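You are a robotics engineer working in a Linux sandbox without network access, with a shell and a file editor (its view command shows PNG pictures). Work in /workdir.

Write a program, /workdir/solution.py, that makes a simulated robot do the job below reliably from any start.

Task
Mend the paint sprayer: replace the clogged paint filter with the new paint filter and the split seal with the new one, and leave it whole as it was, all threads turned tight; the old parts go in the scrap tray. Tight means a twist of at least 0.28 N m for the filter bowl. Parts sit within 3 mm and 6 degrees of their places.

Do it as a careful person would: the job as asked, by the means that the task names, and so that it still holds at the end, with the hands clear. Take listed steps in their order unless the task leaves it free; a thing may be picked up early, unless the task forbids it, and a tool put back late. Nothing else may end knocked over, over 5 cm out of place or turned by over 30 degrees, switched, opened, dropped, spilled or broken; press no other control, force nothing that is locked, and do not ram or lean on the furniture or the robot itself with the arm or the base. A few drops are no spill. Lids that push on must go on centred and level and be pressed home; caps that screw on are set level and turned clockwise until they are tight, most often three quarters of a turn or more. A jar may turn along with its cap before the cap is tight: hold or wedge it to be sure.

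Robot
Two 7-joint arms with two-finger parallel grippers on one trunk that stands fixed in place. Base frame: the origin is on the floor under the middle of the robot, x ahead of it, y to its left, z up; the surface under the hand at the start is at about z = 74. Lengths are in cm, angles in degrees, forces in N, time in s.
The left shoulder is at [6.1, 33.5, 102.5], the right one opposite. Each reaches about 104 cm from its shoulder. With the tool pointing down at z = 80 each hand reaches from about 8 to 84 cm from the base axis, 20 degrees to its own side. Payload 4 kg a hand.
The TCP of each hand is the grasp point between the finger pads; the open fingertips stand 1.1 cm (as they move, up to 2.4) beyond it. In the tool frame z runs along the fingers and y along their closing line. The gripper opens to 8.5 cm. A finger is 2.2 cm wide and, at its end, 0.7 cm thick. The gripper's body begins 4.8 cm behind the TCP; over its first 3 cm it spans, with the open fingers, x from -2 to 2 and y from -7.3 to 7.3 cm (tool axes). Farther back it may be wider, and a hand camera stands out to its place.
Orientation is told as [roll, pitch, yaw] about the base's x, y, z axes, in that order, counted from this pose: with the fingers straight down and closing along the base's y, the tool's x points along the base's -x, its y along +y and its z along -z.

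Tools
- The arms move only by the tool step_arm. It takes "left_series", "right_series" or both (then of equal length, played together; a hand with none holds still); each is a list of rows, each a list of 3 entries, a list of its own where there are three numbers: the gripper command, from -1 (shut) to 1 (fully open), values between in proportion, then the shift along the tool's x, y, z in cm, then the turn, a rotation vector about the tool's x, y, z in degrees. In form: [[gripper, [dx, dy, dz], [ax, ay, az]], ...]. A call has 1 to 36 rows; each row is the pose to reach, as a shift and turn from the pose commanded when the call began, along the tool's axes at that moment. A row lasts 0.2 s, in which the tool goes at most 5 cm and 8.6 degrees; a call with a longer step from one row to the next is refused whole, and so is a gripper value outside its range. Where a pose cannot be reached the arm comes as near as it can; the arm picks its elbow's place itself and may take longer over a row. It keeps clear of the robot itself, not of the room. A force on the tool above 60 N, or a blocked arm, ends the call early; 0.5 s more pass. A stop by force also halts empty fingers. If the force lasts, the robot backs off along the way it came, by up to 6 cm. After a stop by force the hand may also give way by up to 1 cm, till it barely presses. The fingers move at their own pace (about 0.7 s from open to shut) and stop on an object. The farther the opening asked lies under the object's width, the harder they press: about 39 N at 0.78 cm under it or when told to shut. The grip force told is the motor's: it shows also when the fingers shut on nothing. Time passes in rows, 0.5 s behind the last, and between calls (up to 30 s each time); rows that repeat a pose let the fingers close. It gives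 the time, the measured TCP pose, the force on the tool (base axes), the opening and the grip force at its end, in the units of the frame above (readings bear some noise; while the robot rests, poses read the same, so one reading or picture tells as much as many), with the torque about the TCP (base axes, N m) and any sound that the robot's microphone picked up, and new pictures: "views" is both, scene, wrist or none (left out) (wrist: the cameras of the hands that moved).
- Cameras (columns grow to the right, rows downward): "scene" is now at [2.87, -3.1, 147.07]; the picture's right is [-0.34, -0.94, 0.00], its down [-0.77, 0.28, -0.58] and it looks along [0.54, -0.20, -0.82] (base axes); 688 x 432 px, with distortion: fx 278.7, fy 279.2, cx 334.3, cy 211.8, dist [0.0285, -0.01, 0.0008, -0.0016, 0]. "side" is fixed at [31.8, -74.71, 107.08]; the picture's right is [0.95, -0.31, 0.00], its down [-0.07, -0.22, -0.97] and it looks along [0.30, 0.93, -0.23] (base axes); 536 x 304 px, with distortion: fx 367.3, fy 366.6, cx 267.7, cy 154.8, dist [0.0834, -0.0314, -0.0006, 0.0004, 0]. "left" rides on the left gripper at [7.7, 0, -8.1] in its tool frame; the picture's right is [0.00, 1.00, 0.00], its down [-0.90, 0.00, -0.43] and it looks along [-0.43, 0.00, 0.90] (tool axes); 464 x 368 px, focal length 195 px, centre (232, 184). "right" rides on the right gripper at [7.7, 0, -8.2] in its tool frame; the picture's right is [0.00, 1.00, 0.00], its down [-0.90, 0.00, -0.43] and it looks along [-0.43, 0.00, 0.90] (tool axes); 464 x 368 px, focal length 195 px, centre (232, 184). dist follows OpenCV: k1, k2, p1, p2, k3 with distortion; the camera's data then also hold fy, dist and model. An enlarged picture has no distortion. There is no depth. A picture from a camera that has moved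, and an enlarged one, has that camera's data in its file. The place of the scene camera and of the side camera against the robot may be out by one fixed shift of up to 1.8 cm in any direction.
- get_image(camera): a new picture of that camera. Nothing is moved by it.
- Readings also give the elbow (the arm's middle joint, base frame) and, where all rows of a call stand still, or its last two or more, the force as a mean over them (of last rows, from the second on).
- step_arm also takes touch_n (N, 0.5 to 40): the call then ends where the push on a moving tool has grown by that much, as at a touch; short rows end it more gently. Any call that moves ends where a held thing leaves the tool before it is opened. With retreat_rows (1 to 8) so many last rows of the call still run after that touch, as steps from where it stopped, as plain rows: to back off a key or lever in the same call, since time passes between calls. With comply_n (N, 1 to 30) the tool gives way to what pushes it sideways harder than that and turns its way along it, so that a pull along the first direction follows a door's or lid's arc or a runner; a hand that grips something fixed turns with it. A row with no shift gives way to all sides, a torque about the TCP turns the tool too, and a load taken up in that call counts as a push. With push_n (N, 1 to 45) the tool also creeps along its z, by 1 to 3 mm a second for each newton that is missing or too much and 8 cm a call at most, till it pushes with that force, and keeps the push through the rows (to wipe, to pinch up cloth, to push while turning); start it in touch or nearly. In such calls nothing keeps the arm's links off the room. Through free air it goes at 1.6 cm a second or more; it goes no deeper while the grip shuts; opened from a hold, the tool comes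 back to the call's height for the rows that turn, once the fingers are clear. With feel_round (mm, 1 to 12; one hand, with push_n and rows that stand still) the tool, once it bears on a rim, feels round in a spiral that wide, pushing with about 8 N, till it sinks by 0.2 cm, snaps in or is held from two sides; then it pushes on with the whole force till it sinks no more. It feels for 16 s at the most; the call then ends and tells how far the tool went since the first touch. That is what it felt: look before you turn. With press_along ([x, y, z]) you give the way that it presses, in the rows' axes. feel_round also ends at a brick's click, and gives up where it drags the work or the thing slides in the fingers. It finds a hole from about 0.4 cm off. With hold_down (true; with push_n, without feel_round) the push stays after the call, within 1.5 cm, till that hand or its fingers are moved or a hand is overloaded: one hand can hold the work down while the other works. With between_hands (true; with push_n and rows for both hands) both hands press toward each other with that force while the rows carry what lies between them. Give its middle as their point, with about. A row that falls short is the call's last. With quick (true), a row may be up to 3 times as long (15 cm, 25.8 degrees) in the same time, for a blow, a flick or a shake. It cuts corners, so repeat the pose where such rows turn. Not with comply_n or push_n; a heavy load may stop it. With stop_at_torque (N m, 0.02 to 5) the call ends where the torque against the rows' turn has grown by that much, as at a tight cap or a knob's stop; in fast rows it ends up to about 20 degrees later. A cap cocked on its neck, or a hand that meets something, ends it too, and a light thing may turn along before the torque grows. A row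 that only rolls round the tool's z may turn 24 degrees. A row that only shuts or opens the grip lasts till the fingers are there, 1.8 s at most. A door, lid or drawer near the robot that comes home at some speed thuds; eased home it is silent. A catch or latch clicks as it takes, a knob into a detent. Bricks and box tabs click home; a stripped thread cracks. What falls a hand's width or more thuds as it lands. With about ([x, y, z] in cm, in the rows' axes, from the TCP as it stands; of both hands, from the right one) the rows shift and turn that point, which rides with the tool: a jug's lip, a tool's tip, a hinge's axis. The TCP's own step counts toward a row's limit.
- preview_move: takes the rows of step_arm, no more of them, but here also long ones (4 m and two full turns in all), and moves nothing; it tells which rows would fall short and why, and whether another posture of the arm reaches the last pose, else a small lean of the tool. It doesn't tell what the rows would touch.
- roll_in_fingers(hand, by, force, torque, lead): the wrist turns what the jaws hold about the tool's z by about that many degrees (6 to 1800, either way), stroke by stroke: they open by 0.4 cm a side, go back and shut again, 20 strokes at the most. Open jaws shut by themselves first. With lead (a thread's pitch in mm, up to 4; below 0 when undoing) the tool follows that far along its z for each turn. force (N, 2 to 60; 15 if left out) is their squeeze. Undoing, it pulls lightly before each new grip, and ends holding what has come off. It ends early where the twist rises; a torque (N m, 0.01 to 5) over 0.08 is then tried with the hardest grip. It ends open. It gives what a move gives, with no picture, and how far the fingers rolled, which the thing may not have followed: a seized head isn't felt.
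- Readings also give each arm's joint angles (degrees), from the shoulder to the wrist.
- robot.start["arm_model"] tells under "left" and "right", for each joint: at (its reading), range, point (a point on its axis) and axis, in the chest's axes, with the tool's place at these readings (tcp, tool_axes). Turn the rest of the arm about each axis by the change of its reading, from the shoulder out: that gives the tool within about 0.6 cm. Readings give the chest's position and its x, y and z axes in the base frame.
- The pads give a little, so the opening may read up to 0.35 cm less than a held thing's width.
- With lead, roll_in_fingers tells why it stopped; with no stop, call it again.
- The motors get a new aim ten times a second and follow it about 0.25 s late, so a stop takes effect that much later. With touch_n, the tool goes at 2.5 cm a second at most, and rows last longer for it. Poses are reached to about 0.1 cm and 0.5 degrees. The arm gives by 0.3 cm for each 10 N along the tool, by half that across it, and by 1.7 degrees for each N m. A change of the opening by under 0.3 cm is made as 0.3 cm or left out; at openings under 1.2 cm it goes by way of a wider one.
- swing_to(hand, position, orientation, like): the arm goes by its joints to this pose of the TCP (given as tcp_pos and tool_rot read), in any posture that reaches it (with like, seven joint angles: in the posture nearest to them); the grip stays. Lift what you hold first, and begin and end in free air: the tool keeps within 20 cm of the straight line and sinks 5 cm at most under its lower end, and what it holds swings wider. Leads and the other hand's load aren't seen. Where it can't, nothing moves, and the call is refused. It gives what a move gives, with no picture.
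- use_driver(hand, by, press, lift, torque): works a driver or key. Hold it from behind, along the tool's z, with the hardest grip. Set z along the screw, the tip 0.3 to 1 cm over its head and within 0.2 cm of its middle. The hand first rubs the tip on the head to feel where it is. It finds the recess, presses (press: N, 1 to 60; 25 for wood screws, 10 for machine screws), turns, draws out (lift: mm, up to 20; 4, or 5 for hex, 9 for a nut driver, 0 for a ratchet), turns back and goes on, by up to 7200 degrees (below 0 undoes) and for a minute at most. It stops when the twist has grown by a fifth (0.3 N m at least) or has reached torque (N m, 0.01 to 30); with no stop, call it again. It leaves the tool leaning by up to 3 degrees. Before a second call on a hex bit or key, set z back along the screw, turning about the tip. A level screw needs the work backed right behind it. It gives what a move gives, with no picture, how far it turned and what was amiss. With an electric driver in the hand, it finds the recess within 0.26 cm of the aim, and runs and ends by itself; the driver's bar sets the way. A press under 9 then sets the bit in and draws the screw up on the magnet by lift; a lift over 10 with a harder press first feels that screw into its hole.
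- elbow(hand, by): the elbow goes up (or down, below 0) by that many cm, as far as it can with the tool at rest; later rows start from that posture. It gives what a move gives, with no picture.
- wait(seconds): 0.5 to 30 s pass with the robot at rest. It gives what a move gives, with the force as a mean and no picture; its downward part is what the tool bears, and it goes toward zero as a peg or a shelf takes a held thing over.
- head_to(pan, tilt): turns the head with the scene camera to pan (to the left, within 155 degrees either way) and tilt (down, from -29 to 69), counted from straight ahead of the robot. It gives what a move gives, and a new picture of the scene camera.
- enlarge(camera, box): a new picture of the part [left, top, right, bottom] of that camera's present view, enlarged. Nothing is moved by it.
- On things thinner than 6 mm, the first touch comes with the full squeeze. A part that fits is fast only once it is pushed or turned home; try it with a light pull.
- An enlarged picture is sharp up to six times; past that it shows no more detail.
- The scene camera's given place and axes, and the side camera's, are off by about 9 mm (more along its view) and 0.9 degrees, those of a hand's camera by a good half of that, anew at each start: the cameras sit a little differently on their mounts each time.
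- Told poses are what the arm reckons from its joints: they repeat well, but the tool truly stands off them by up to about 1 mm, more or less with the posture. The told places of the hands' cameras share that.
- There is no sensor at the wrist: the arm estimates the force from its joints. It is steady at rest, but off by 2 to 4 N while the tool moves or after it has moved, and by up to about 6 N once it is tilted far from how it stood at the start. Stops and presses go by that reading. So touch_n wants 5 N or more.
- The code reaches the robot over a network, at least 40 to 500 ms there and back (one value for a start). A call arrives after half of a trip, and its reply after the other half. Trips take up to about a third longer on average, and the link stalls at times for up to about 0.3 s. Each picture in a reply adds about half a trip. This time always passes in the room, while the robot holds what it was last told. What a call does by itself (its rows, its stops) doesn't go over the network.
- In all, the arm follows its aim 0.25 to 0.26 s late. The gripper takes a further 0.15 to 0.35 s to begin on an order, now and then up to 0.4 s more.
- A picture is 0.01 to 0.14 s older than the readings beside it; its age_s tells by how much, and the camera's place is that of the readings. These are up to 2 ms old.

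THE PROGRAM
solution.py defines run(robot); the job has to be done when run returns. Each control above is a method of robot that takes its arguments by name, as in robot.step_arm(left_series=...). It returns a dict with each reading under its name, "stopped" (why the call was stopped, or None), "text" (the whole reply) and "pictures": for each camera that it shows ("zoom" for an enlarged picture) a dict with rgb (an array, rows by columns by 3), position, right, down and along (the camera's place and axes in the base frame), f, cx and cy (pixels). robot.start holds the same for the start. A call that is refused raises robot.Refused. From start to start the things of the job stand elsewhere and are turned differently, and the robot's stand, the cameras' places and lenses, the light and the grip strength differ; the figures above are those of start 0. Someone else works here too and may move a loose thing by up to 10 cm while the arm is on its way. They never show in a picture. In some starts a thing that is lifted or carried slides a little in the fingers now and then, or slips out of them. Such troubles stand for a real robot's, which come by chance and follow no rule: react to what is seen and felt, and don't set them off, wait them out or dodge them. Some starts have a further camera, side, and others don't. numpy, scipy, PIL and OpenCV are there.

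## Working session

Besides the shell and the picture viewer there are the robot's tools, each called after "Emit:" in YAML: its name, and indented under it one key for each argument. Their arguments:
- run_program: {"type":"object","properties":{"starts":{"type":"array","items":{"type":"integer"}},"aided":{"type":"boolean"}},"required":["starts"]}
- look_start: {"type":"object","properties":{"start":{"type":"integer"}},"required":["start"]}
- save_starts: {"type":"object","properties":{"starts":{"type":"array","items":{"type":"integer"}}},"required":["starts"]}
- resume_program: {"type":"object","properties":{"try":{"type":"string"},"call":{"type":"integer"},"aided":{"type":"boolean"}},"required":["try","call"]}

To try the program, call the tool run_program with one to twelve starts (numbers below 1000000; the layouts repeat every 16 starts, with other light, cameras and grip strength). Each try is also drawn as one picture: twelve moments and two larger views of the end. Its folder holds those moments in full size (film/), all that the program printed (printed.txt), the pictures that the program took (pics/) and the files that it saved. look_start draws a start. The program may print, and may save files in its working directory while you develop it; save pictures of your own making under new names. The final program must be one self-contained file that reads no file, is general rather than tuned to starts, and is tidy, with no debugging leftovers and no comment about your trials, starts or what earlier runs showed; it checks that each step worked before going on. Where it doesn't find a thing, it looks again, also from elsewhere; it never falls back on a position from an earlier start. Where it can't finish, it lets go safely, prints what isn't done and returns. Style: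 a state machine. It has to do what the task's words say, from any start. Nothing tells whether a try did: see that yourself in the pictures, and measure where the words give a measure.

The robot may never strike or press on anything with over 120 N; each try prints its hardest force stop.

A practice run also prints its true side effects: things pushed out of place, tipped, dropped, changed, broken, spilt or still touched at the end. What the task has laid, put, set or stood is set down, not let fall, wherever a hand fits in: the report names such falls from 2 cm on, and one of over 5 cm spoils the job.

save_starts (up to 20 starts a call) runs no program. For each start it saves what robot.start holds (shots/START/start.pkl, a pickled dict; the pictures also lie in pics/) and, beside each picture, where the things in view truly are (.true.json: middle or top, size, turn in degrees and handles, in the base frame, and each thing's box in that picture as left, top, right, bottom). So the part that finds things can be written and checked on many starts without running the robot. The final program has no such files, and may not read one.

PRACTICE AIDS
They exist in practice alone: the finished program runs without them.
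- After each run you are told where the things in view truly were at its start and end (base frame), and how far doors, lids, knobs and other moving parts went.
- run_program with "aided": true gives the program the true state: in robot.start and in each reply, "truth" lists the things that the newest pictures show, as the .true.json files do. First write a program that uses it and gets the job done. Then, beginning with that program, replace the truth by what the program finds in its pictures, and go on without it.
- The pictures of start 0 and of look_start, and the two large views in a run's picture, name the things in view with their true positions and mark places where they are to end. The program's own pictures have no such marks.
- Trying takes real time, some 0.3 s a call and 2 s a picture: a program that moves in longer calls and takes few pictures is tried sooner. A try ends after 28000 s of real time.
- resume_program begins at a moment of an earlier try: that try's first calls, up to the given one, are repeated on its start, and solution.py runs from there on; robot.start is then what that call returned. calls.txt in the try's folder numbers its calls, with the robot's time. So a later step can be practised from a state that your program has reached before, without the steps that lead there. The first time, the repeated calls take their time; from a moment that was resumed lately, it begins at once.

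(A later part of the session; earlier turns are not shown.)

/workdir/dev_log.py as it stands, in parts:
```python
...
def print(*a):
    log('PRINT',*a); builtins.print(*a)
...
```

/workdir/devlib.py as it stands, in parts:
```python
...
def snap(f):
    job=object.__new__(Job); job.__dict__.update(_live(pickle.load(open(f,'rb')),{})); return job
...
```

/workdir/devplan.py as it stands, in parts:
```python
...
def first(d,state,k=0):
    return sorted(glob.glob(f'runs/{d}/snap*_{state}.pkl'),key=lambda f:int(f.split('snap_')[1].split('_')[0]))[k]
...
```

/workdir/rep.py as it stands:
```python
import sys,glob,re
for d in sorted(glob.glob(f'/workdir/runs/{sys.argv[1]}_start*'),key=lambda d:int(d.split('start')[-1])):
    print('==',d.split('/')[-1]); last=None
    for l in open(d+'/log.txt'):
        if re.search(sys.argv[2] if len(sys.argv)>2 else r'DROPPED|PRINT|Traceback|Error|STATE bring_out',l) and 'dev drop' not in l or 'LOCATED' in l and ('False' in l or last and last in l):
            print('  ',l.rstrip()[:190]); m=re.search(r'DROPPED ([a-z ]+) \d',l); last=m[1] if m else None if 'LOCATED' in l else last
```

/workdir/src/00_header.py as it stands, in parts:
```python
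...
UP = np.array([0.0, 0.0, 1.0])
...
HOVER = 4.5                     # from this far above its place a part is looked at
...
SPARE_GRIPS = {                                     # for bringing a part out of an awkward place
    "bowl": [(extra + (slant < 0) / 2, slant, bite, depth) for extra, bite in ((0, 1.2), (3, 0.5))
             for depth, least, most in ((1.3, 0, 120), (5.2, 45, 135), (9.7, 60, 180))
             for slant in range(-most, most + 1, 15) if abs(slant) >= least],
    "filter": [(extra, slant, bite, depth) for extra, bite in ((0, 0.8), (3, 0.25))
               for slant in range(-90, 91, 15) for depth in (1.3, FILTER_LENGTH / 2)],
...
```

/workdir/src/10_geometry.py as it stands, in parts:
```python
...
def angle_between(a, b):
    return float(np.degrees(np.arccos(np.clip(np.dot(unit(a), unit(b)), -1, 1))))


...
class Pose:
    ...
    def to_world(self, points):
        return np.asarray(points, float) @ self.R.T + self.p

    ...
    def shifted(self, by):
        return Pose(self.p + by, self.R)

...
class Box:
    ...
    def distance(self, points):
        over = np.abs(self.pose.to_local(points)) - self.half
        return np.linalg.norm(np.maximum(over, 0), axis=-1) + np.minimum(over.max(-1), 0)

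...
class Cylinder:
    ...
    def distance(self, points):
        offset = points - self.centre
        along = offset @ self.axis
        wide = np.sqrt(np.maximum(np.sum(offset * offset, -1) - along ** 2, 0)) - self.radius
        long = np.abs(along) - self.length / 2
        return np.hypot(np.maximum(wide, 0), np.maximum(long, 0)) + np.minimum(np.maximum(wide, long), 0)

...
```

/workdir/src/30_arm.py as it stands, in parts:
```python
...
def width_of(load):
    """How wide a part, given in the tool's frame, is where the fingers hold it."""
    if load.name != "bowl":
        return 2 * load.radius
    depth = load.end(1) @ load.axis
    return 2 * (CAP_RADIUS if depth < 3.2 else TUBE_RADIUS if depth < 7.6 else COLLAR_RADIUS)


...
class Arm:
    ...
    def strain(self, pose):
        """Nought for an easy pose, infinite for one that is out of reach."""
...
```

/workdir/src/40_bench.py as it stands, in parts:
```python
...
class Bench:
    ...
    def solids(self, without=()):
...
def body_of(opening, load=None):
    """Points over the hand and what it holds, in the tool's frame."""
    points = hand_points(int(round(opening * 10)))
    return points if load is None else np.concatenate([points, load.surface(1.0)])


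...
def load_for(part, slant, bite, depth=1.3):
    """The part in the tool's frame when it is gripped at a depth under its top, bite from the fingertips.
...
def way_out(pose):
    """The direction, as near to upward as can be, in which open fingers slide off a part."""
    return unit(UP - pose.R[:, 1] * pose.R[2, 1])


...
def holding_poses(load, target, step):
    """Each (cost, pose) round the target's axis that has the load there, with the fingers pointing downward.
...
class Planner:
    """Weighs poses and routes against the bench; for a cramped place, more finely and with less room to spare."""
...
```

Emit:
run_program:
  starts: [0,1,2,3,4,6,7,8,9,11]
  aided: true

```text
start 0: the program ran to its end; ended at 1234 s after 432 calls; force stops 0; side effects: none; picture: runs/053_start0/film.png
truly, at the start (base frame, cm): new seal middle [66.5, -7.5, 76.6], turned 180.0 degrees; new paint filter middle [60.7, -2.3, 77.6], turned 95.0 degrees; filter bowl middle [59.0, 5.0, 84.6], turned -90.0 degrees; scrap tray top [50.8, -17.5, 74.4], turned -93.0 degrees; scrap tray middle [50.8, -17.5, 75.5], turned -93.0 degrees; tub of joint compound middle [52.0, -57.0, 93.5], turned -76.0 degrees
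truly, at the end (base frame, cm): new seal middle [66.5, -7.5, 76.6], turned 180.0 degrees; new paint filter middle [60.7, -2.3, 77.6], turned 95.0 degrees; filter bowl middle [63.2, 10.5, 78.8], turned -67.0 degrees; clogged paint filter middle [59.0, 5.0, 84.4], turned -90.0 degrees; split seal middle [59.0, 4.9, 81.0], turned -97.0 degrees; scrap tray top [50.8, -17.5, 74.4], turned -93.0 degrees; tub of joint compound middle [52.0, -57.0, 93.5], turned -76.0 degrees; cup of water middle [51.0, -77.0, 93.5], turned -86.0 degrees; countertop sample middle [55.0, 39.5, 74.9], turned 3.0 degrees; brown mailer right front ear middle [49.8, 57.7, 74.1], turned to -0.0 degrees (shut 90.0, open 0.0); brown mailer right inner wall middle [59.0, 49.8, 74.1], turned to 0.0 degrees (shut 90.0, open 0.0); brown mailer right wall top middle [59.0, 53.3, 74.1], turned to 0.0 degrees (shut 90.0, open 0.0); brown mailer right outer wall middle [59.0, 56.9, 74.1], turned to 0.0 degrees (shut 90.0, open 0.0); brown mailer front wall middle [49.7, 70.0, 74.1], turned to 0.0 degrees (shut 90.0, open 0.0)
truly, parts that move: brown mailer right front ear turns from 90 (shut) to 0 (open) degrees: -0 at the start, -0 to -0 on the way, -0 at the end; brown mailer right inner wall turns from 90 (shut) to 0 (open) degrees: 0 at the start, 0 to 0 on the way, 0 at the end; brown mailer right wall top turns from 90 (shut) to 0 (open) degrees: 0 at the start, 0 to 0 on the way, 0 at the end; brown mailer right outer wall turns from 90 (shut) to 0 (open) degrees: 0 at the start, 0 to 0 on the way, 0 at the end; brown mailer front wall turns from 90 (shut) to 0 (open) degrees: 0 at the start, 0 to 0 on the way, 0 at the end; brown mailer right back ear turns from 90 (shut) to 0 (open) degrees: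 0 at the start, 0 to 0 on the way, 0 at the end
take_off_bowl: dev drop
bring_out: no hand fits round the bowl
bring_out: no hand fits round the bowl
bring_out: no hand fits round the bowl
bring_out: no hand fits round the bowl
bring_out: no hand fits round the bowl
bring_out: no hand fits round the bowl
bring_out: no hand fits round the bowl
bring_out: no hand fits round the bowl
bring_out: no hand fits round the bowl
bring_out: no hand fits round the bowl
bring_out: no hand fits round the bowl
bring_out: no hand fits round the bowl
Not done: the clogged filter is not in the tray; the split seal is not in the tray; the new seal is not fitted; the new filter is not fitted; the bowl is not on; the bowl is not tight.

start 1: the program ran to its end; ended at 845 s after 287 calls; force stops 0; side effects: none; picture: runs/053_start1/film.png
truly, at the start (base frame, cm): new seal middle [66.5, -7.5, 76.6], turned 180.0 degrees; new paint filter middle [65.7, 1.5, 77.6], turned -12.0 degrees; filter bowl middle [59.0, 5.0, 84.6], turned -90.0 degrees; scrap tray top [51.6, -6.8, 74.4], turned -175.0 degrees; scrap tray middle [51.6, -6.8, 75.5], turned -175.0 degrees; countertop sample middle [55.0, 39.5, 74.9], turned 3.0 degrees
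truly, at the end (base frame, cm): new seal middle [59.0, 4.9, 81.0], turned -166.0 degrees; new paint filter middle [59.0, 5.0, 84.4], turned 7.0 degrees; filter bowl middle [59.0, 5.0, 84.6], turned -159.0 degrees; clogged paint filter middle [50.3, -8.5, 75.6], turned -175.0 degrees; split seal middle [54.6, -6.4, 74.6], turned 120.0 degrees; scrap tray top [51.6, -6.8, 74.4], turned -175.0 degrees; tub of joint compound middle [52.0, -57.0, 93.5], turned -76.0 degrees; cup of water middle [51.0, -77.0, 93.5], turned -86.0 degrees; countertop sample middle [55.0, 39.5, 74.9], turned 3.0 degrees; brown mailer right front ear middle [49.8, 57.7, 74.1], turned to -0.0 degrees (shut 90.0, open 0.0); compound mixer paddle middle [75.7, -62.0, 126.9], turned to -0.0 degrees (shut 0.0, open 360.0); brown mailer right inner wall middle [59.0, 49.8, 74.1], turned to 0.0 degrees (shut 90.0, open 0.0); brown mailer right wall top middle [59.0, 53.3, 74.1], turned to 0.0 degrees (shut 90.0, open 0.0); brown mailer right outer wall middle [59.0, 56.9, 74.1], turned to 0.0 degrees (shut 90.0, open 0.0); brown mailer front wall middle [49.7, 70.0, 74.1], turned to 0.0 degrees (shut 90.0, open 0.0)
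truly, parts that move: compound mixer paddle turns from 0 (shut) to 360 (open) degrees: -0 at the start, -0 to -0 on the way, -0 at the end; brown mailer right front ear turns from 90 (shut) to 0 (open) degrees: -0 at the start, -0 to -0 on the way, -0 at the end; brown mailer right inner wall turns from 90 (shut) to 0 (open) degrees: 0 at the start, 0 to 0 on the way, 0 at the end; brown mailer right wall top turns from 90 (shut) to 0 (open) degrees: 0 at the start, 0 to 0 on the way, 0 at the end; brown mailer right outer wall turns from 90 (shut) to 0 (open) degrees: 0 at the start, 0 to 0 on the way, 0 at the end; brown mailer front wall turns from 90 (shut) to 0 (open) degrees: 0 at the start, 0 to 0 on the way, 0 at the end
take_off_bowl: dev drop
The sprayer is mended.

start 2: the program ran to its end; ended at 1365 s after 502 calls; force stops 1, the hardest at 68 N; side effects: none; picture: runs/053_start2/film.png
truly, at the start (base frame, cm): new seal middle [66.5, -2.5, 76.6], turned 180.0 degrees; new paint filter middle [75.7, -11.0, 77.6], turned -57.0 degrees; filter bowl middle [59.0, 10.0, 84.6], turned -90.0 degrees; scrap tray top [71.1, 11.4, 74.4], turned 90.0 degrees
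truly, at the end (base frame, cm): new seal middle [66.5, -2.5, 76.6], turned 180.0 degrees; new paint filter middle [75.7, -11.0, 77.6], turned -57.0 degrees; filter bowl middle [73.5, -20.6, 76.6], turned 1.0 degrees; clogged paint filter middle [59.0, 10.0, 84.4], turned -90.0 degrees; split seal middle [59.0, 10.0, 81.0], turned -90.0 degrees; scrap tray top [71.1, 11.4, 74.4], turned 90.0 degrees; tub of joint compound middle [52.0, -52.0, 93.5], turned -76.0 degrees; cup of water middle [51.0, -72.0, 93.5], turned -86.0 degrees; compound mixer paddle middle [75.7, -57.0, 126.9], turned to -0.0 degrees (shut 0.0, open 360.0); countertop sample middle [55.0, 44.5, 74.9], turned 3.0 degrees; brown mailer right front ear middle [49.8, 62.7, 74.1], turned to -0.0 degrees (shut 90.0, open 0.0); brown mailer right inner wall middle [59.0, 54.8, 74.1], turned to 0.0 degrees (shut 90.0, open 0.0); brown mailer right wall top middle [59.0, 58.3, 74.1], turned to 0.0 degrees (shut 90.0, open 0.0); brown mailer right outer wall middle [59.0, 61.9, 74.1], turned to 0.0 degrees (shut 90.0, open 0.0)
truly, parts that move: compound mixer paddle turns from 0 (shut) to 360 (open) degrees: -0 at the start, -0 to -0 on the way, -0 at the end; brown mailer right front ear turns from 90 (shut) to 0 (open) degrees: -0 at the start, -0 to -0 on the way, -0 at the end; brown mailer right inner wall turns from 90 (shut) to 0 (open) degrees: 0 at the start, 0 to 0 on the way, 0 at the end; brown mailer right wall top turns from 90 (shut) to 0 (open) degrees: 0 at the start, 0 to 0 on the way, 0 at the end; brown mailer right outer wall turns from 90 (shut) to 0 (open) degrees: 0 at the start, 0 to 0 on the way, 0 at the end; brown mailer right back ear turns from 90 (shut) to 0 (open) degrees: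 0 at the start, 0 to 0 on the way, 0 at the end; brown mailer right lid wing turns from 90 (shut) to 0 (open) degrees: 0 at the start, 0 to 0 on the way, 0 at the end; brown mailer front wall turns from 90 (shut) to 0 (open) degrees: 0 at the start, 0 to 0 on the way, 0 at the end
take_off_bowl: dev drop
bring_out: the fingers met something on their way to the bowl
bring_out: the fingers met something on their way to the bowl
bring_out: the fingers met something on their way to the bowl
bring_out: the fingers met something on their way to the bowl
bring_out: the fingers met something on their way to the bowl
bring_out: the fingers met something on their way to the bowl
bring_out: the fingers met something on their way to the bowl
bring_out: the fingers met something on their way to the bowl
bring_out: the right hand was stopped: stopped in row 2 (right hand): the force on the tool passed its limit at 68 N (the readings are from after the stop); the commanded pose is now the measured one
bring_out: the fingers met something on their way to the bowl
bring_out: the right hand was stopped: stopped in row 2 (right hand): the arm was blocked (hand on something outside); the commanded pose is now the measured one
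Not done: the clogged filter is not in the tray; the split seal is not in the tray; the new seal is not fitted; the new filter is not fitted; the bowl is not on; the bowl is not tight.

start 3: the program ran to its end; ended at 906 s after 321 calls; force stops 0; side effects: none; picture: runs/053_start3/film.png
truly, at the start (base frame, cm): new seal middle [66.5, -12.5, 76.6], turned 180.0 degrees; new paint filter middle [75.6, -0.6, 77.6], turned 28.0 degrees; filter bowl middle [59.0, 0.0, 84.6], turned -90.0 degrees; scrap tray top [61.3, -25.3, 74.4], turned -122.0 degrees; scrap tray middle [61.3, -25.3, 75.5], turned -122.0 degrees; countertop sample middle [55.0, 34.5, 74.9], turned 3.0 degrees
truly, at the end (base frame, cm): new seal middle [59.0, 0.0, 81.0], turned -151.0 degrees; new paint filter middle [59.0, -0.1, 84.4], turned 169.0 degrees; filter bowl middle [59.0, 0.0, 84.6], turned -111.0 degrees; clogged paint filter middle [63.2, -25.3, 75.6], turned -121.0 degrees; split seal middle [59.7, -27.9, 74.6], turned 166.0 degrees; scrap tray top [61.3, -25.3, 74.4], turned -122.0 degrees; tub of joint compound middle [52.0, -62.0, 93.5], turned -76.0 degrees; brown mailer right front ear middle [49.8, 52.7, 74.1], turned to -0.0 degrees (shut 90.0, open 0.0); countertop sample middle [55.0, 34.5, 74.9], turned 3.0 degrees; brown mailer right inner wall middle [59.0, 44.8, 74.1], turned to 0.0 degrees (shut 90.0, open 0.0); brown mailer right wall top middle [59.0, 48.3, 74.1], turned to 0.0 degrees (shut 90.0, open 0.0); brown mailer right outer wall middle [59.0, 51.9, 74.1], turned to 0.0 degrees (shut 90.0, open 0.0); cup of water middle [51.0, -82.0, 93.5], turned -86.0 degrees; brown mailer front wall middle [49.7, 65.0, 74.1],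 turned to 0.0 degrees (shut 90.0, open 0.0); brown mailer middle [59.0, 65.0, 74.1], turned -90.0 degrees
truly, parts that move: brown mailer right front ear turns from 90 (shut) to 0 (open) degrees: -0 at the start, -0 to -0 on the way, -0 at the end; brown mailer right inner wall turns from 90 (shut) to 0 (open) degrees: 0 at the start, 0 to 0 on the way, 0 at the end; brown mailer right wall top turns from 90 (shut) to 0 (open) degrees: 0 at the start, 0 to 0 on the way, 0 at the end; brown mailer right outer wall turns from 90 (shut) to 0 (open) degrees: 0 at the start, 0 to 0 on the way, 0 at the end; brown mailer front wall turns from 90 (shut) to 0 (open) degrees: 0 at the start, 0 to 0 on the way, 0 at the end; brown mailer right back ear turns from 90 (shut) to 0 (open) degrees: 0 at the start, 0 to 0 on the way, 0 at the end; brown mailer right lid wing turns from 90 (shut) to 0 (open) degrees: 0 at the start, 0 to 0 on the way, 0 at the end; brown mailer back wall turns from 90 (shut) to 0 (open) degrees: -0 at the start, -0 to -0 on the way, -0 at the end
take_off_bowl: dev drop
fit_filter: no hand fits round the new filter
The sprayer is mended.

start 4: the program ran to its end; ended at 904 s after 309 calls; force stops 0; side effects: none; picture: runs/053_start4/film.png
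truly, at the start (base frame, cm): new seal middle [66.5, -7.5, 76.6], turned 180.0 degrees; new paint filter middle [72.0, 1.2, 75.2], turned 1.0 degrees; filter bowl middle [59.0, 5.0, 84.6], turned -90.0 degrees; scrap tray top [52.1, -17.2, 74.4], turned -82.0 degrees; scrap tray middle [52.1, -17.2, 75.5], turned -82.0 degrees; tub of joint compound middle [52.0, -57.0, 93.5], turned -76.0 degrees
truly, at the end (base frame, cm): new seal middle [59.0, 5.0, 81.0], turned -165.0 degrees; new paint filter middle [59.0, 5.0, 84.4], turned 114.0 degrees; filter bowl middle [59.0, 5.0, 84.6], turned 117.0 degrees; clogged paint filter middle [53.2, -18.6, 75.6], turned -172.0 degrees; split seal middle [48.9, -17.5, 74.6], turned -135.0 degrees; scrap tray top [52.1, -17.2, 74.4], turned -82.0 degrees; tub of joint compound middle [52.0, -57.0, 93.5], turned -76.0 degrees; cup of water middle [51.0, -77.0, 93.5], turned -86.0 degrees; countertop sample middle [55.0, 39.5, 74.9], turned 3.0 degrees; brown mailer right front ear middle [49.8, 57.7, 74.1], turned to -0.0 degrees (shut 90.0, open 0.0); brown mailer right inner wall middle [59.0, 49.8, 74.1], turned to 0.0 degrees (shut 90.0, open 0.0); brown mailer right wall top middle [59.0, 53.3, 74.1], turned to 0.0 degrees (shut 90.0, open 0.0); brown mailer right outer wall middle [59.0, 56.9, 74.1], turned to 0.0 degrees (shut 90.0, open 0.0); brown mailer front wall middle [49.7, 70.0, 74.1], turned to 0.0 degrees (shut 90.0, open 0.0)
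truly, parts that move: brown mailer right front ear turns from 90 (shut) to 0 (open) degrees: -0 at the start, -0 to -0 on the way, -0 at the end; brown mailer right inner wall turns from 90 (shut) to 0 (open) degrees: 0 at the start, 0 to 0 on the way, 0 at the end; brown mailer right wall top turns from 90 (shut) to 0 (open) degrees: 0 at the start, 0 to 0 on the way, 0 at the end; brown mailer right outer wall turns from 90 (shut) to 0 (open) degrees: 0 at the start, 0 to 0 on the way, 0 at the end; brown mailer front wall turns from 90 (shut) to 0 (open) degrees: 0 at the start, 0 to 0 on the way, 0 at the end; brown mailer right back ear turns from 90 (shut) to 0 (open) degrees: 0 at the start, 0 to 0 on the way, 0 at the end; brown mailer right lid wing turns from 90 (shut) to 0 (open) degrees: 0 at the start, 0 to 0 on the way, 0 at the end; brown mailer back wall turns from 90 (shut) to 0 (open) degrees: -0 at the start, -0 to -0 on the way, -0 at the end
take_off_bowl: dev drop
fit_filter: no hand fits round the new filter
The sprayer is mended.

start 6: the program ran to its end; ended at 787 s after 266 calls; force stops 0; side effects: none; picture: runs/053_start6/film.png
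truly, at the start (base frame, cm): new seal middle [66.5, -7.5, 76.6], turned 180.0 degrees; new paint filter middle [80.3, -13.0, 77.6], turned -85.0 degrees; filter bowl middle [59.0, 5.0, 84.6], turned -90.0 degrees; scrap tray top [52.3, -10.0, 74.4], turned -84.0 degrees; scrap tray middle [52.3, -10.0, 75.5], turned -84.0 degrees; tub of joint compound middle [52.0, -57.0, 93.5], turned -76.0 degrees
truly, at the end (base frame, cm): new seal middle [59.0, 5.0, 81.0], turned -162.0 degrees; new paint filter middle [59.0, 5.0, 84.4], turned -69.0 degrees; filter bowl middle [59.0, 5.0, 84.6], turned -26.0 degrees; clogged paint filter middle [50.7, -11.8, 75.6], turned -174.0 degrees; split seal middle [55.0, -9.6, 74.6], turned 150.0 degrees; scrap tray top [52.3, -10.0, 74.4], turned -84.0 degrees; tub of joint compound middle [52.0, -57.0, 93.5], turned -76.0 degrees; cup of water middle [51.0, -77.0, 93.5], turned -86.0 degrees; countertop sample middle [55.0, 39.5, 74.9], turned 3.0 degrees; brown mailer right front ear middle [49.8, 57.7, 74.1], turned to -0.0 degrees (shut 90.0, open 0.0); brown mailer right inner wall middle [59.0, 49.8, 74.1], turned to 0.0 degrees (shut 90.0, open 0.0); brown mailer right wall top middle [59.0, 53.3, 74.1], turned to 0.0 degrees (shut 90.0, open 0.0); brown mailer right outer wall middle [59.0, 56.9, 74.1], turned to 0.0 degrees (shut 90.0, open 0.0); brown mailer front wall middle [49.7, 70.0, 74.1], turned to 0.0 degrees (shut 90.0, open 0.0)
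truly, parts that move: brown mailer right front ear turns from 90 (shut) to 0 (open) degrees: -0 at the start, -0 to -0 on the way, -0 at the end; brown mailer right inner wall turns from 90 (shut) to 0 (open) degrees: 0 at the start, 0 to 0 on the way, 0 at the end; brown mailer right wall top turns from 90 (shut) to 0 (open) degrees: 0 at the start, 0 to 0 on the way, 0 at the end; brown mailer right outer wall turns from 90 (shut) to 0 (open) degrees: 0 at the start, 0 to 0 on the way, 0 at the end; brown mailer front wall turns from 90 (shut) to 0 (open) degrees: 0 at the start, 0 to 0 on the way, 0 at the end; brown mailer right back ear turns from 90 (shut) to 0 (open) degrees: 0 at the start, 0 to 0 on the way, 0 at the end; brown mailer right lid wing turns from 90 (shut) to 0 (open) degrees: 0 at the start, 0 to 0 on the way, 0 at the end
take_off_bowl: dev drop
The sprayer is mended.

start 7: the program ran to its end; ended at 996 s after 345 calls; force stops 0; side effects: sprayer old filter on the floor; picture: runs/053_start7/film.png
truly, at the start (base frame, cm): new seal middle [66.5, 12.5, 76.6], turned 180.0 degrees; new paint filter middle [56.6, 32.3, 78.4], turned -32.0 degrees; filter bowl middle [59.0, 25.0, 84.6], turned -90.0 degrees; scrap tray top [53.7, 9.0, 74.4], turned -122.0 degrees; scrap tray middle [53.7, 9.0, 75.5], turned -122.0 degrees; tub of joint compound middle [52.0, -37.0, 93.5], turned -76.0 degrees; countertop sample middle [55.0, 59.5, 74.9], turned 3.0 degrees
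truly, at the end (base frame, cm): new seal middle [66.5, 12.5, 76.6], turned 180.0 degrees; new paint filter middle [56.6, 32.3, 78.4], turned -32.0 degrees; filter bowl middle [80.4, 33.6, 76.6], turned -45.0 degrees; clogged paint filter middle [70.3, 0.5, 1.2], turned -85.0 degrees; split seal middle [59.1, 25.0, 81.0], turned -89.0 degrees; scrap tray top [53.7, 9.0, 74.4], turned -122.0 degrees; tub of joint compound middle [52.0, -37.0, 93.5], turned -76.0 degrees; cup of water middle [51.0, -57.0, 93.5], turned -86.0 degrees; countertop sample middle [55.0, 59.5, 74.9], turned 3.0 degrees
truly, parts that move: brown mailer right inner wall turns from 90 (shut) to 0 (open) degrees: 0 at the start, 0 to 0 on the way, 0 at the end; brown mailer right wall top turns from 90 (shut) to 0 (open) degrees: 0 at the start, 0 to 0 on the way, 0 at the end; brown mailer right outer wall turns from 90 (shut) to 0 (open) degrees: 0 at the start, 0 to 0 on the way, 0 at the end; brown mailer right back ear turns from 90 (shut) to 0 (open) degrees: 0 at the start, 0 to 0 on the way, 0 at the end; brown mailer right front ear turns from 90 (shut) to 0 (open) degrees: -0 at the start, -0 to -0 on the way, -0 at the end
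take_off_bowl: dev drop
bring_out: no hand fits round the bowl
The old filter does not show anywhere.
bring_out: no hand fits round the bowl
bring_out: no hand fits round the bowl
bring_out: no hand fits round the bowl
bring_out: no hand fits round the bowl
bring_out: no hand fits round the bowl
bring_out: no hand fits round the bowl
bring_out: no hand fits round the bowl
bring_out: no hand fits round the bowl
bring_out: no hand fits round the bowl
bring_out: no hand fits round the bowl
bring_out: no hand fits round the bowl
Not done: the clogged filter is not in the tray; the split seal is not in the tray; the new seal is not fitted; the new filter is not fitted; the bowl is not on; the bowl is not tight.

start 8: the program ran to its end; ended at 510 s after 145 calls; force stops 0; side effects: none; picture: runs/053_start8/film.png
truly, at the start (base frame, cm): new seal middle [66.5, -7.5, 76.6], turned 180.0 degrees; new paint filter middle [75.9, -10.2, 78.8], turned -151.0 degrees; filter bowl middle [59.0, 5.0, 84.6], turned -90.0 degrees; scrap tray top [53.9, -11.3, 74.4], turned -109.0 degrees; scrap tray middle [53.9, -11.3, 75.5], turned -109.0 degrees; tub of joint compound middle [52.0, -57.0, 93.5], turned -76.0 degrees
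truly, at the end (base frame, cm): new seal middle [66.5, -7.5, 76.6], turned 180.0 degrees; new paint filter middle [75.9, -10.2, 78.8], turned -151.0 degrees; filter bowl middle [83.4, 5.5, 79.4], turned -108.0 degrees; clogged paint filter middle [59.0, 5.0, 84.4], turned -90.0 degrees; split seal middle [59.0, 5.0, 81.0], turned -90.0 degrees; scrap tray top [53.9, -11.3, 74.4], turned -109.0 degrees; tub of joint compound middle [52.0, -57.0, 93.5], turned -76.0 degrees; cup of water middle [51.0, -77.0, 93.5], turned -86.0 degrees; countertop sample middle [55.0, 39.5, 74.9], turned 3.0 degrees; brown mailer right front ear middle [49.8, 57.7, 74.1], turned to -0.0 degrees (shut 90.0, open 0.0); compound mixer paddle middle [75.7, -62.0, 126.9], turned to -0.0 degrees (shut 0.0, open 360.0); brown mailer right inner wall middle [59.0, 49.8, 74.1], turned to 0.0 degrees (shut 90.0, open 0.0); brown mailer right wall top middle [59.0, 53.3, 74.1], turned to 0.0 degrees (shut 90.0, open 0.0); brown mailer right outer wall middle [59.0, 56.9, 74.1], turned to 0.0 degrees (shut 90.0, open 0.0); brown mailer front wall middle [49.7, 70.0, 74.1], turned to 0.0 degrees (shut 90.0, open 0.0)
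truly, parts that move: compound mixer paddle turns from 0 (shut) to 360 (open) degrees: -0 at the start, -0 to -0 on the way, -0 at the end; brown mailer right front ear turns from 90 (shut) to 0 (open) degrees: -0 at the start, -0 to -0 on the way, -0 at the end; brown mailer right inner wall turns from 90 (shut) to 0 (open) degrees: 0 at the start, 0 to 0 on the way, 0 at the end; brown mailer right wall top turns from 90 (shut) to 0 (open) degrees: 0 at the start, 0 to 0 on the way, 0 at the end; brown mailer right outer wall turns from 90 (shut) to 0 (open) degrees: 0 at the start, 0 to 0 on the way, 0 at the end; brown mailer front wall turns from 90 (shut) to 0 (open) degrees: 0 at the start, 0 to 0 on the way, 0 at the end; compound mixer head turns from 0 (shut) to 62 (open) degrees: 62 at the start, 62 to 62 on the way, 62 at the end; brown mailer right back ear turns from 90 (shut) to 0 (open) degrees: 0 at the start, 0 to 0 on the way, 0 at the end
take_off_bowl: dev drop
The bowl does not show anywhere.
Not done: the clogged filter is not in the tray; the split seal is not in the tray; the new seal is not fitted; the new filter is not fitted; the bowl is not on; the bowl is not tight.

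start 9: the program ran to its end; ended at 856 s after 296 calls; force stops 0; side effects: none; picture: runs/053_start9/film.png
truly, at the start (base frame, cm): new seal middle [66.5, -7.5, 76.6], turned 180.0 degrees; new paint filter middle [77.9, -10.7, 77.6], turned 134.0 degrees; filter bowl middle [59.0, 5.0, 84.6], turned -90.0 degrees; scrap tray top [50.5, -16.2, 74.4], turned -90.0 degrees; scrap tray middle [50.5, -16.2, 75.5], turned -90.0 degrees; tub of joint compound middle [52.0, -57.0, 93.5], turned -76.0 degrees
truly, at the end (base frame, cm): new seal middle [59.0, 4.9, 81.0], turned 165.0 degrees; new paint filter middle [59.0, 4.9, 84.4], turned 165.0 degrees; filter bowl middle [59.0, 5.0, 84.6], turned 155.0 degrees; clogged paint filter middle [48.9, -18.0, 75.6], turned -1.0 degrees; split seal middle [53.2, -16.3, 74.6], turned -135.0 degrees; scrap tray top [50.5, -16.2, 74.4], turned -90.0 degrees; tub of joint compound middle [52.0, -57.0, 93.5], turned -76.0 degrees; cup of water middle [51.0, -77.0, 93.5], turned -86.0 degrees; countertop sample middle [55.0, 39.5, 74.9], turned 3.0 degrees; brown mailer right front ear middle [49.8, 57.7, 74.1], turned to -0.0 degrees (shut 90.0, open 0.0); compound mixer paddle middle [75.7, -62.0, 126.9], turned to -0.0 degrees (shut 0.0, open 360.0); brown mailer right inner wall middle [59.0, 49.8, 74.1], turned to 0.0 degrees (shut 90.0, open 0.0); brown mailer right wall top middle [59.0, 53.3, 74.1], turned to 0.0 degrees (shut 90.0, open 0.0); brown mailer right outer wall middle [59.0, 56.9, 74.1], turned to 0.0 degrees (shut 90.0, open 0.0); brown mailer front wall middle [49.7, 70.0, 74.1], turned to 0.0 degrees (shut 90.0, open 0.0)
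truly, parts that move: compound mixer paddle turns from 0 (shut) to 360 (open) degrees: -0 at the start, -0 to -0 on the way, -0 at the end; brown mailer right front ear turns from 90 (shut) to 0 (open) degrees: -0 at the start, -0 to -0 on the way, -0 at the end; brown mailer right inner wall turns from 90 (shut) to 0 (open) degrees: 0 at the start, 0 to 0 on the way, 0 at the end; brown mailer right wall top turns from 90 (shut) to 0 (open) degrees: 0 at the start, 0 to 0 on the way, 0 at the end; brown mailer right outer wall turns from 90 (shut) to 0 (open) degrees: 0 at the start, 0 to 0 on the way, 0 at the end; brown mailer front wall turns from 90 (shut) to 0 (open) degrees: 0 at the start, 0 to 0 on the way, 0 at the end; brown mailer right back ear turns from 90 (shut) to 0 (open) degrees: 0 at the start, 0 to 0 on the way, 0 at the end; brown mailer right lid wing turns from 90 (shut) to 0 (open) degrees: 0 at the start, 0 to 0 on the way, 0 at the end
take_off_bowl: the bowl is not in the fingers
take_off_bowl: dev drop
The sprayer is mended.

start 11: the program ran to its end; ended at 766 s after 254 calls; force stops 0; side effects: none; picture: runs/053_start11/film.png
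truly, at the start (base frame, cm): new seal middle [66.5, -2.5, 76.6], turned 180.0 degrees; new paint filter middle [70.9, 2.5, 77.6], turned -135.0 degrees; filter bowl middle [59.0, 10.0, 84.6], turned -90.0 degrees; scrap tray top [54.3, -2.3, 74.4], turned -112.0 degrees; scrap tray middle [54.3, -2.3, 75.5], turned -112.0 degrees; tub of joint compound middle [52.0, -52.0, 93.5], turned -76.0 degrees
truly, at the end (base frame, cm): new seal middle [59.0, 10.0, 81.0], turned -177.0 degrees; new paint filter middle [59.0, 9.9, 84.4], turned -132.0 degrees; filter bowl middle [59.0, 10.0, 84.6], turned 29.0 degrees; clogged paint filter middle [56.4, -1.5, 75.6], turned 67.0 degrees; split seal middle [53.0, -5.2, 74.6], turned -75.0 degrees; scrap tray top [54.3, -2.3, 74.4], turned -112.0 degrees; tub of joint compound middle [52.0, -52.0, 93.5], turned -76.0 degrees; cup of water middle [51.0, -72.0, 93.5], turned -86.0 degrees; compound mixer paddle middle [75.7, -57.0, 126.9], turned to -0.0 degrees (shut 0.0, open 360.0); countertop sample middle [55.0, 44.5, 74.9], turned 3.0 degrees; brown mailer right front ear middle [49.8, 62.7, 74.1], turned to -0.0 degrees (shut 90.0, open 0.0); brown mailer right inner wall middle [59.0, 54.8, 74.1], turned to 0.0 degrees (shut 90.0, open 0.0); brown mailer right wall top middle [59.0, 58.3, 74.1], turned to 0.0 degrees (shut 90.0, open 0.0); brown mailer right outer wall middle [59.0, 61.9, 74.1], turned to 0.0 degrees (shut 90.0, open 0.0)
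truly, parts that move: compound mixer paddle turns from 0 (shut) to 360 (open) degrees: -0 at the start, -0 to -0 on the way, -0 at the end; brown mailer right front ear turns from 90 (shut) to 0 (open) degrees: -0 at the start, -0 to -0 on the way, -0 at the end; brown mailer right inner wall turns from 90 (shut) to 0 (open) degrees: 0 at the start, 0 to 0 on the way, 0 at the end; brown mailer right wall top turns from 90 (shut) to 0 (open) degrees: 0 at the start, 0 to 0 on the way, 0 at the end; brown mailer right outer wall turns from 90 (shut) to 0 (open) degrees: 0 at the start, 0 to 0 on the way, 0 at the end
take_off_bowl: dev drop
The sprayer is mended.
```

```bash
cd /workdir && python rep.py 053 | awk '!s[substr($0,22)]++' | cut -c1-180; grep -n -E "GRIP|HOVER|LOWER|see bowl|PRINT|STATE" runs/053_start2/log.txt | sed -n 12,50p | cut -c1-250
```

```text
== 053_start0
   [ 73  285.1   7.7] DROPPED bowl 0.7 [67.42  5.94 91.1 ]
   [ 92  337.0  24.7] LOCATED bowl True [63.14 10.61 78.71] [-0.88  0.05  0.47] truth ([63.2, 10.5, 78.8], 64)
   [103  363.1  32.1] STATE bring_out
   [106  371.7  39.1] PRINT bring_out: no hand fits round the bowl
   [432 1234.2 322.7] PRINT Not done: the clogged filter is not in the tray; the split seal is not in the tray; the new seal is not fitted; the new filter is not fitted; the bowl i
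   [ 70  270.9   8.2] DROPPED bowl 0.16 [59.91  5.38 95.93]
   [ 79  294.8  19.5] LOCATED bowl True [58.97  5.   85.43] [-0. -0.  1.] truth ([59.0, 5.0, 85.4], 0)
   [287  845.0  40.9] PRINT The sprayer is mended.
   [ 69  258.7   8.5] DROPPED bowl 0.93 [70.5  35.22 86.28]
   [108  413.5 101.9] LOCATED bowl True [77.66 30.54 76.49] [ 0.85 -0.52  0.  ] truth ([77.9, 30.6, 76.6], 91)
   [165  536.7 120.4] PRINT bring_out: the fingers met something on their way to the bowl
   [418 1156.1 311.5] PRINT bring_out: the right hand was stopped: stopped in row 2 (right hand): the force on the tool passed its limit at 68 N (the readings are from after the st
   [480 1311.5 359.7] PRINT bring_out: the right hand was stopped: stopped in row 2 (right hand): the arm was blocked (hand on something outside); the commanded pose is now the mea
   [ 69  267.2   8.3] DROPPED bowl 0.62 [64.52  3.02 95.9 ]
   [ 86  326.5  34.9] LOCATED bowl True [74.01 -6.14 76.49] [ 0.91 -0.41  0.  ] truth ([74.1, -5.9, 76.6], 91)
   [229  606.7  62.5] PRINT fit_filter: no hand fits round the new filter
   [ 74  271.3   8.9] DROPPED bowl 0.51 [63.62  6.74 95.9 ]
   [ 83  293.8  19.5] LOCATED bowl True [74.87  5.66 76.49] [1.   0.06 0.  ] truth ([75.0, 5.8, 76.6], 92)
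   [ 73  266.6   8.2] DROPPED bowl 0.95 [68.83  2.88 86.3 ]
   [ 91  312.8  22.2] LOCATED bowl True [71.03 -2.98 77.27] [ 0.49 -0.84  0.24] truth ([70.9, -3.1, 77.8], 76)
   [ 71  275.3   8.2] DROPPED bowl 0.21 [60.79 25.43 95.94]
   [ 86  319.0  29.7] LOCATED bowl True [80.49 33.78 76.49] [-0.69 -0.73  0.  ] truth ([80.4, 33.6, 76.6], 91)
   [173  537.3 107.7] LOCATED old filter False   truth None
   [173  537.3 107.7] PRINT The old filter does not show anywhere.
   [ 71  261.8   7.4] DROPPED bowl 0.72 [66.41  6.06 93.5 ]
   [131  481.2 119.2] LOCATED bowl False   truth ([83.4, 5.5, 79.4], 180)
   [131  481.2 119.2] PRINT The bowl does not show anywhere.
   [ 66  259.3   7.0] PRINT take_off_bowl: the bowl is not in the fingers
   [100  337.9  22.2] DROPPED bowl 0.34 [60.89 16.12 94.37]
   [114  377.3  46.6] LOCATED bowl True [80.86 -6.63 76.49] [-0.43  0.9   0.  ] truth ([80.9, -6.6, 76.6], 91)
   [ 74  259.7   7.4] DROPPED bowl 0.94 [68.25 12.31 88.7 ]
   [ 90  302.9  19.8] LOCATED bowl True [69.54  1.   77.64] [ 0.18 -0.96  0.2 ] truth ([69.5, 1.1, 77.7], 79)
24:[ 74  271.1   8.5] STATE decide
25:[ 74  271.1   8.5] STATE find_part
26:[ 76  274.0  12.7] see bowl [76.15 31.57 76.82] [-0.86  0.51  0.05] 0.45 2 truth ([77.9, 30.6, 76.6], 91)
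27:[ 78  280.2  15.8] see bowl [76.03 31.63 76.79] [-0.86  0.51  0.  ] 0.51 3 truth ([77.9, 30.6, 76.6], 91)
28:[ 80  286.5  19.1] see bowl [68.17 15.54 76.35] [-1.    0.01 -0.06] 0.44 2 truth ([77.9, 30.6, 76.6], 91)
29:[ 82  292.9  26.0] see bowl [67.08 -2.83 76.54] [-1.   -0.06  0.  ] 0.51 2 truth ([77.9, 30.6, 76.6], 91)
30:[ 84  301.8  33.9] see bowl [57.5  18.17 91.01] [-0.1  -0.08  0.99] 0.4 1 truth ([77.9, 30.6, 76.6], 91)
31:[ 86  312.4  40.9] see bowl [ 95.5  -11.11  76.61] [-0.97  0.24 -0.04] 0.51 1 truth ([77.9, 30.6, 76.6], 91)
32:[ 88  322.1  51.8] see bowl [69.29 44.16 76.51] [ 1.   -0.03 -0.06] 0.62 11 truth ([77.9, 30.6, 76.6], 91)
33:[ 90  334.7  54.3] see bowl [69.5  44.43 75.86] [ 1.   -0.02 -0.06] 0.39 1 truth ([77.9, 30.6, 76.6], 91)
34:[ 92  340.2  56.6] see bowl [69.27 44.68 76.36] [ 0.99 -0.09 -0.06] 0.45 1 truth ([77.9, 30.6, 76.6], 91)
35:[ 95  351.1  66.8] see bowl [66.58  8.38 79.27] [-0.02 -0.91 -0.4 ] 0.57 6 truth ([77.9, 30.6, 76.6], 91)
36:[ 97  363.1  72.0] see bowl [70.27  6.35 78.84] [0.89 0.01 0.46] 0.43 10 truth ([77.9, 30.6, 76.6], 91)
37:[100  374.1  78.8] see bowl [69.96  9.7  78.36] [0.97 0.08 0.21] 0.38 14 truth ([77.9, 30.6, 76.6], 91)
38:[103  386.7  86.2] see bowl [ 50.42 -30.15  76.16] [-0.26 -0.96 -0.05] 0.49 3 truth ([77.9, 30.6, 76.6], 91)
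39:[106  400.2  97.2] see bowl [77.81 30.54 75.84] [ 0.86 -0.51 -0.  ] 0.72 13 truth ([77.9, 30.6, 76.6], 91)
40:[108  413.5 101.9] see bowl [77.61 30.64 76.69] [ 0.85 -0.52 -0.05] 0.82 9 truth ([77.9, 30.6, 76.6], 91)
42:[108  413.5 101.9] STATE decide
43:[108  413.5 101.9] STATE look_over
44:[110  421.1 102.1] STATE decide
45:[110  421.1 102.1] STATE find_part
49:[114  427.0 105.1] STATE decide
50:[114  427.0 105.1] STATE find_part
54:[119  439.1 106.7] STATE decide
55:[119  439.1 106.7] STATE bring_out
57:[130  463.5 111.2] GRIP bowl left slant 105 centre [4.15 0.   2.74] at [73.84 33.34 78.01] lean [-20.  -5.] hd 151 posture [ 7.5 61.7 43.8 12.3] risk 12.4 part [77.66 30.54 76.49] truth ([77.9, 30.6, 76.6], 91)
58:[133  472.3 111.4] see bowl [77.79 30.59 76.47] [ 0.86 -0.51  0.  ] 0.7 1 truth ([77.9, 30.6, 76.6], 91)
59:[143  492.2 111.6] HOVER bowl [ 73.74 -20.37  76.6 ] [-0. -1.  0.] lean [-16. -29.] hd 86 posture [ 7.2 30.8 37.7 28.6] risk 14.8 open 5.38
60:[144  492.2 111.9] see bowl [ 74.02 -20.3   81.08] [ 0.04 -1.   -0.03] 0.59 1 truth ([73.8, -20.4, 81.3], 92)
61:[151  505.3 111.9] LOWER gap -0.11 F [-1.2  0.9  0. ] open 5.38
62:[154  508.8 112.2] see bowl [ 73.4  -20.57  76.6 ] [ 0.   -1.   -0.03] 0.82 1 truth ([73.5, -20.6, 76.6], 91)
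63:[154  508.8 112.2] STATE decide
64:[154  508.8 112.2] STATE bring_out
66:[156  514.5 120.2] GRIP bowl right slant -60 centre [0.17 0.   1.03] at [ 73.46 -21.23  77.3 ] lean [30.  0.] hd -90 posture [   6.2   66.6 -101.6   21.6] risk 7.4 part [ 73.46 -20.57  76.49] truth ([73.5, -20.6, 76.6], 91)
67:[160  530.9 120.3] see bowl [ 73.44 -20.53  76.44] [ 0. -1. -0.] 0.5 1 truth ([73.5, -20.6, 76.6], 91)
68:[165  536.7 120.4] PRINT bring_out: the fingers met something on their way to the bowl
69:[165  536.7 120.4] STATE recover
70:[168  543.4 120.4] STATE decide
71:[168  543.4 120.4] STATE find_part
```

View /workdir/runs/053_start2/film.png

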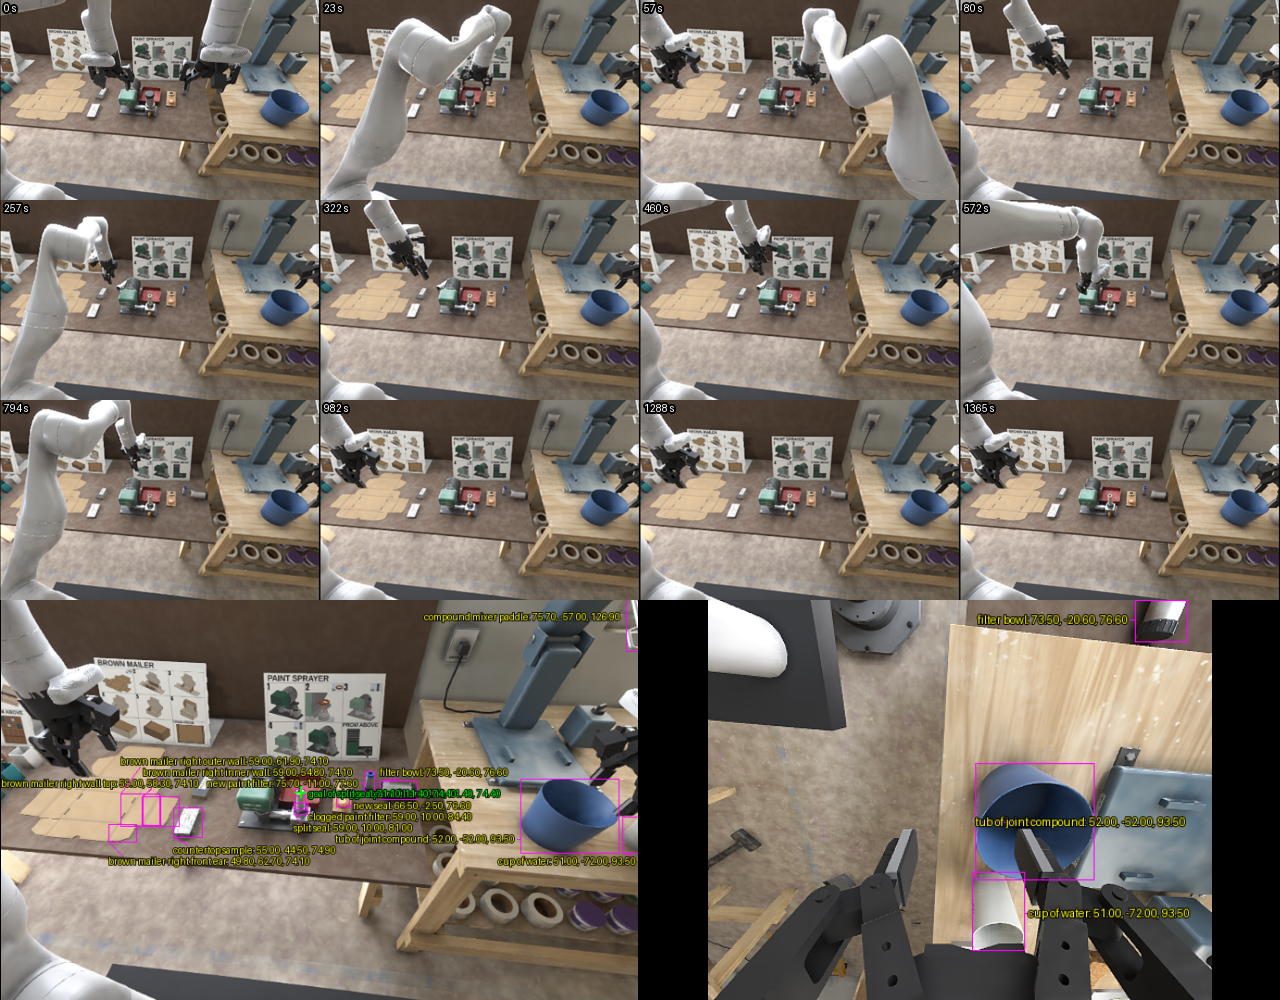

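```bash
cd /workdir && grep -n "places" runs/053_start2/log.txt | head -3 | cut -c1-330; cat > t44.py <<'E'
from devplan import *
for d in ('053_start0','053_start7'):
    j=snap(first(d,'bring_out')); j.planner=Planner(j.bench,True); b=j.bench; p=b.parts['bowl']; print(d,b.sprayer.p,p.centre,p.axis,{k:v.centre.round(1).tolist() for k,v in b.parts.items()})
    res=[]
    for c,*g in SPARE_GRIPS['bowl']:
        load=load_for(p,*g); w=width_of(load); hand=np.concatenate([body_of(w),body_of(w+.8)])
        for arm in j.arms:
            for _,q in holding_poses(load,p,10):
                if arm.strain(q)+arm.strain(q.shifted(UP*HOVER))<np.inf:
                    pts=np.concatenate([q.to_world(hand),q.shifted(way_out(q)*2).to_world(hand)])
                    D=sorted((round(float(so.distance(pts).min()),2),so.name) for so in b.solids(['bowl']))
                    res.append((D[0][0],D[:3],g,arm.side,round(angle_between(q.R[:,2],-UP))))
    for r in sorted(res,key=lambda r:-r[0])[:8]: print('  ',r[1:])
E
timeout 570 python t44.py
```

```text
15:[ 53   91.2   7.1] places [(4.8, [74.0, 36.0]), (5.1, [78.0, 35.0]), (5.4, [71.0, 35.0]), (7.0, [67.0, 35.0]), (7.1, [78.0, 39.0]), (8.3, [63.0, 35.0]), (10.0, [60.0, 35.0]), (11.5, [56.0, 34.0]), (14.1, [54.0, 36.0])]
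56:[130  463.5 108.4] places [(7.2, [82.0, -4.0]), (7.4, [82.0, 44.0]), (7.4, [74.0, -20.0]), (7.5, [77.0, -20.0]), (7.7, [82.0, 41.0]), (7.7, [81.0, -20.0]), (7.7, [85.0, -20.0]), (7.8, [85.0, 41.0]), (7.8, [86.0, 36.0]), (7.9, [83.0, -7.0])]
65:[156  514.5 112.7] places [(4.3, [73.0, 36.0]), (4.4, [77.0, 35.0]), (5.3, [69.0, 35.0]), (6.3, [78.0, 39.0]), (7.1, [66.0, 35.0]), (8.0, [71.0, 39.0]), (8.6, [62.0, 35.0]), (10.5, [59.0, 35.0]), (11.8, [55.0, 34.0])]
053_start0 [59.02  5.04 74.  ] [63.14 10.61 78.71] [-0.88  0.05  0.47] {'old seal': [59.0, 5.0, 81.0], 'new seal': [66.6, -7.4, 76.6], 'bowl': [63.1, 10.6, 78.7], 'old filter': [59.0, 5.0, 84.4], 'new filter': [60.8, -2.2, 77.6]}
   ([(-0.17, 'motor'), (0.05, 'bench'), (1.17, 'manifold')], [-75, 0.5, 9.7], 'right', 39)
   ([(-0.3, 'manifold'), (-0.28, 'neck'), (-0.22, 'neck')], [-90, 0.5, 5.2], 'right', 47)
   ([(-0.33, 'pipe'), (-0.06, 'manifold'), (0.01, 'gearbox')], [-30, 0.5, 1.3], 'left', 51)
   ([(-0.33, 'pipe'), (-0.06, 'manifold'), (0.01, 'gearbox')], [30, 0.5, 1.3], 'left', 51)
   ([(-0.36, 'pipe'), (-0.24, 'neck'), (-0.21, 'old seal')], [-45, 0.5, 1.3], 'left', 50)
   ([(-0.36, 'pipe'), (-0.24, 'neck'), (-0.21, 'old seal')], [45, 0.5, 1.3], 'left', 50)
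   ([(-0.37, 'bench'), (0.22, 'new filter'), (0.25, 'motor')], [-75, 0.5, 9.7], 'right', 48)
   ([(-0.42, 'pipe'), (0.18, 'gearbox'), (0.23, 'manifold')], [-15, 0.5, 1.3], 'left', 58)
053_start7 [59.05 25.01 74.  ] [80.49 33.78 76.49] [-0.69 -0.73  0.  ] {'old seal': [59.0, 25.0, 81.0], 'new seal': [66.4, 12.5, 76.6], 'bowl': [80.5, 33.8, 76.5], 'old filter': [41.5, 32.6, 75.2], 'new filter': [56.6, 32.4, 78.4]}
   ([(-0.19, 'bench'), (-0.13, 'motor'), (1.96, 'motor plate')], [-45, 0.5, 1.3], 'left', 52)
   ([(-0.19, 'bench'), (-0.13, 'motor'), (1.96, 'motor plate')], [45, 0.5, 1.3], 'left', 52)
   ([(-0.37, 'motor'), (0.31, 'bench'), (1.48, 'motor plate')], [-45, 0.5, 1.3], 'left', 48)
   ([(-0.37, 'motor'), (0.31, 'bench'), (1.48, 'motor plate')], [45, 0.5, 1.3], 'left', 48)
   ([(-0.51, 'motor'), (0.47, 'bench'), (1.64, 'motor plate')], [-60, 0.5, 1.3], 'left', 36)
   ([(-0.51, 'motor'), (0.47, 'bench'), (1.64, 'motor plate')], [60, 0.5, 1.3], 'left', 36)
   ([(-0.52, 'motor'), (0.49, 'motor plate'), (1.29, 'bench')], [-30, 0.5, 1.3], 'left', 60)
   ([(-0.54, 'motor'), (0.82, 'bench'), (1.01, 'motor plate')], [-45, 0.5, 1.3], 'left', 46)
```

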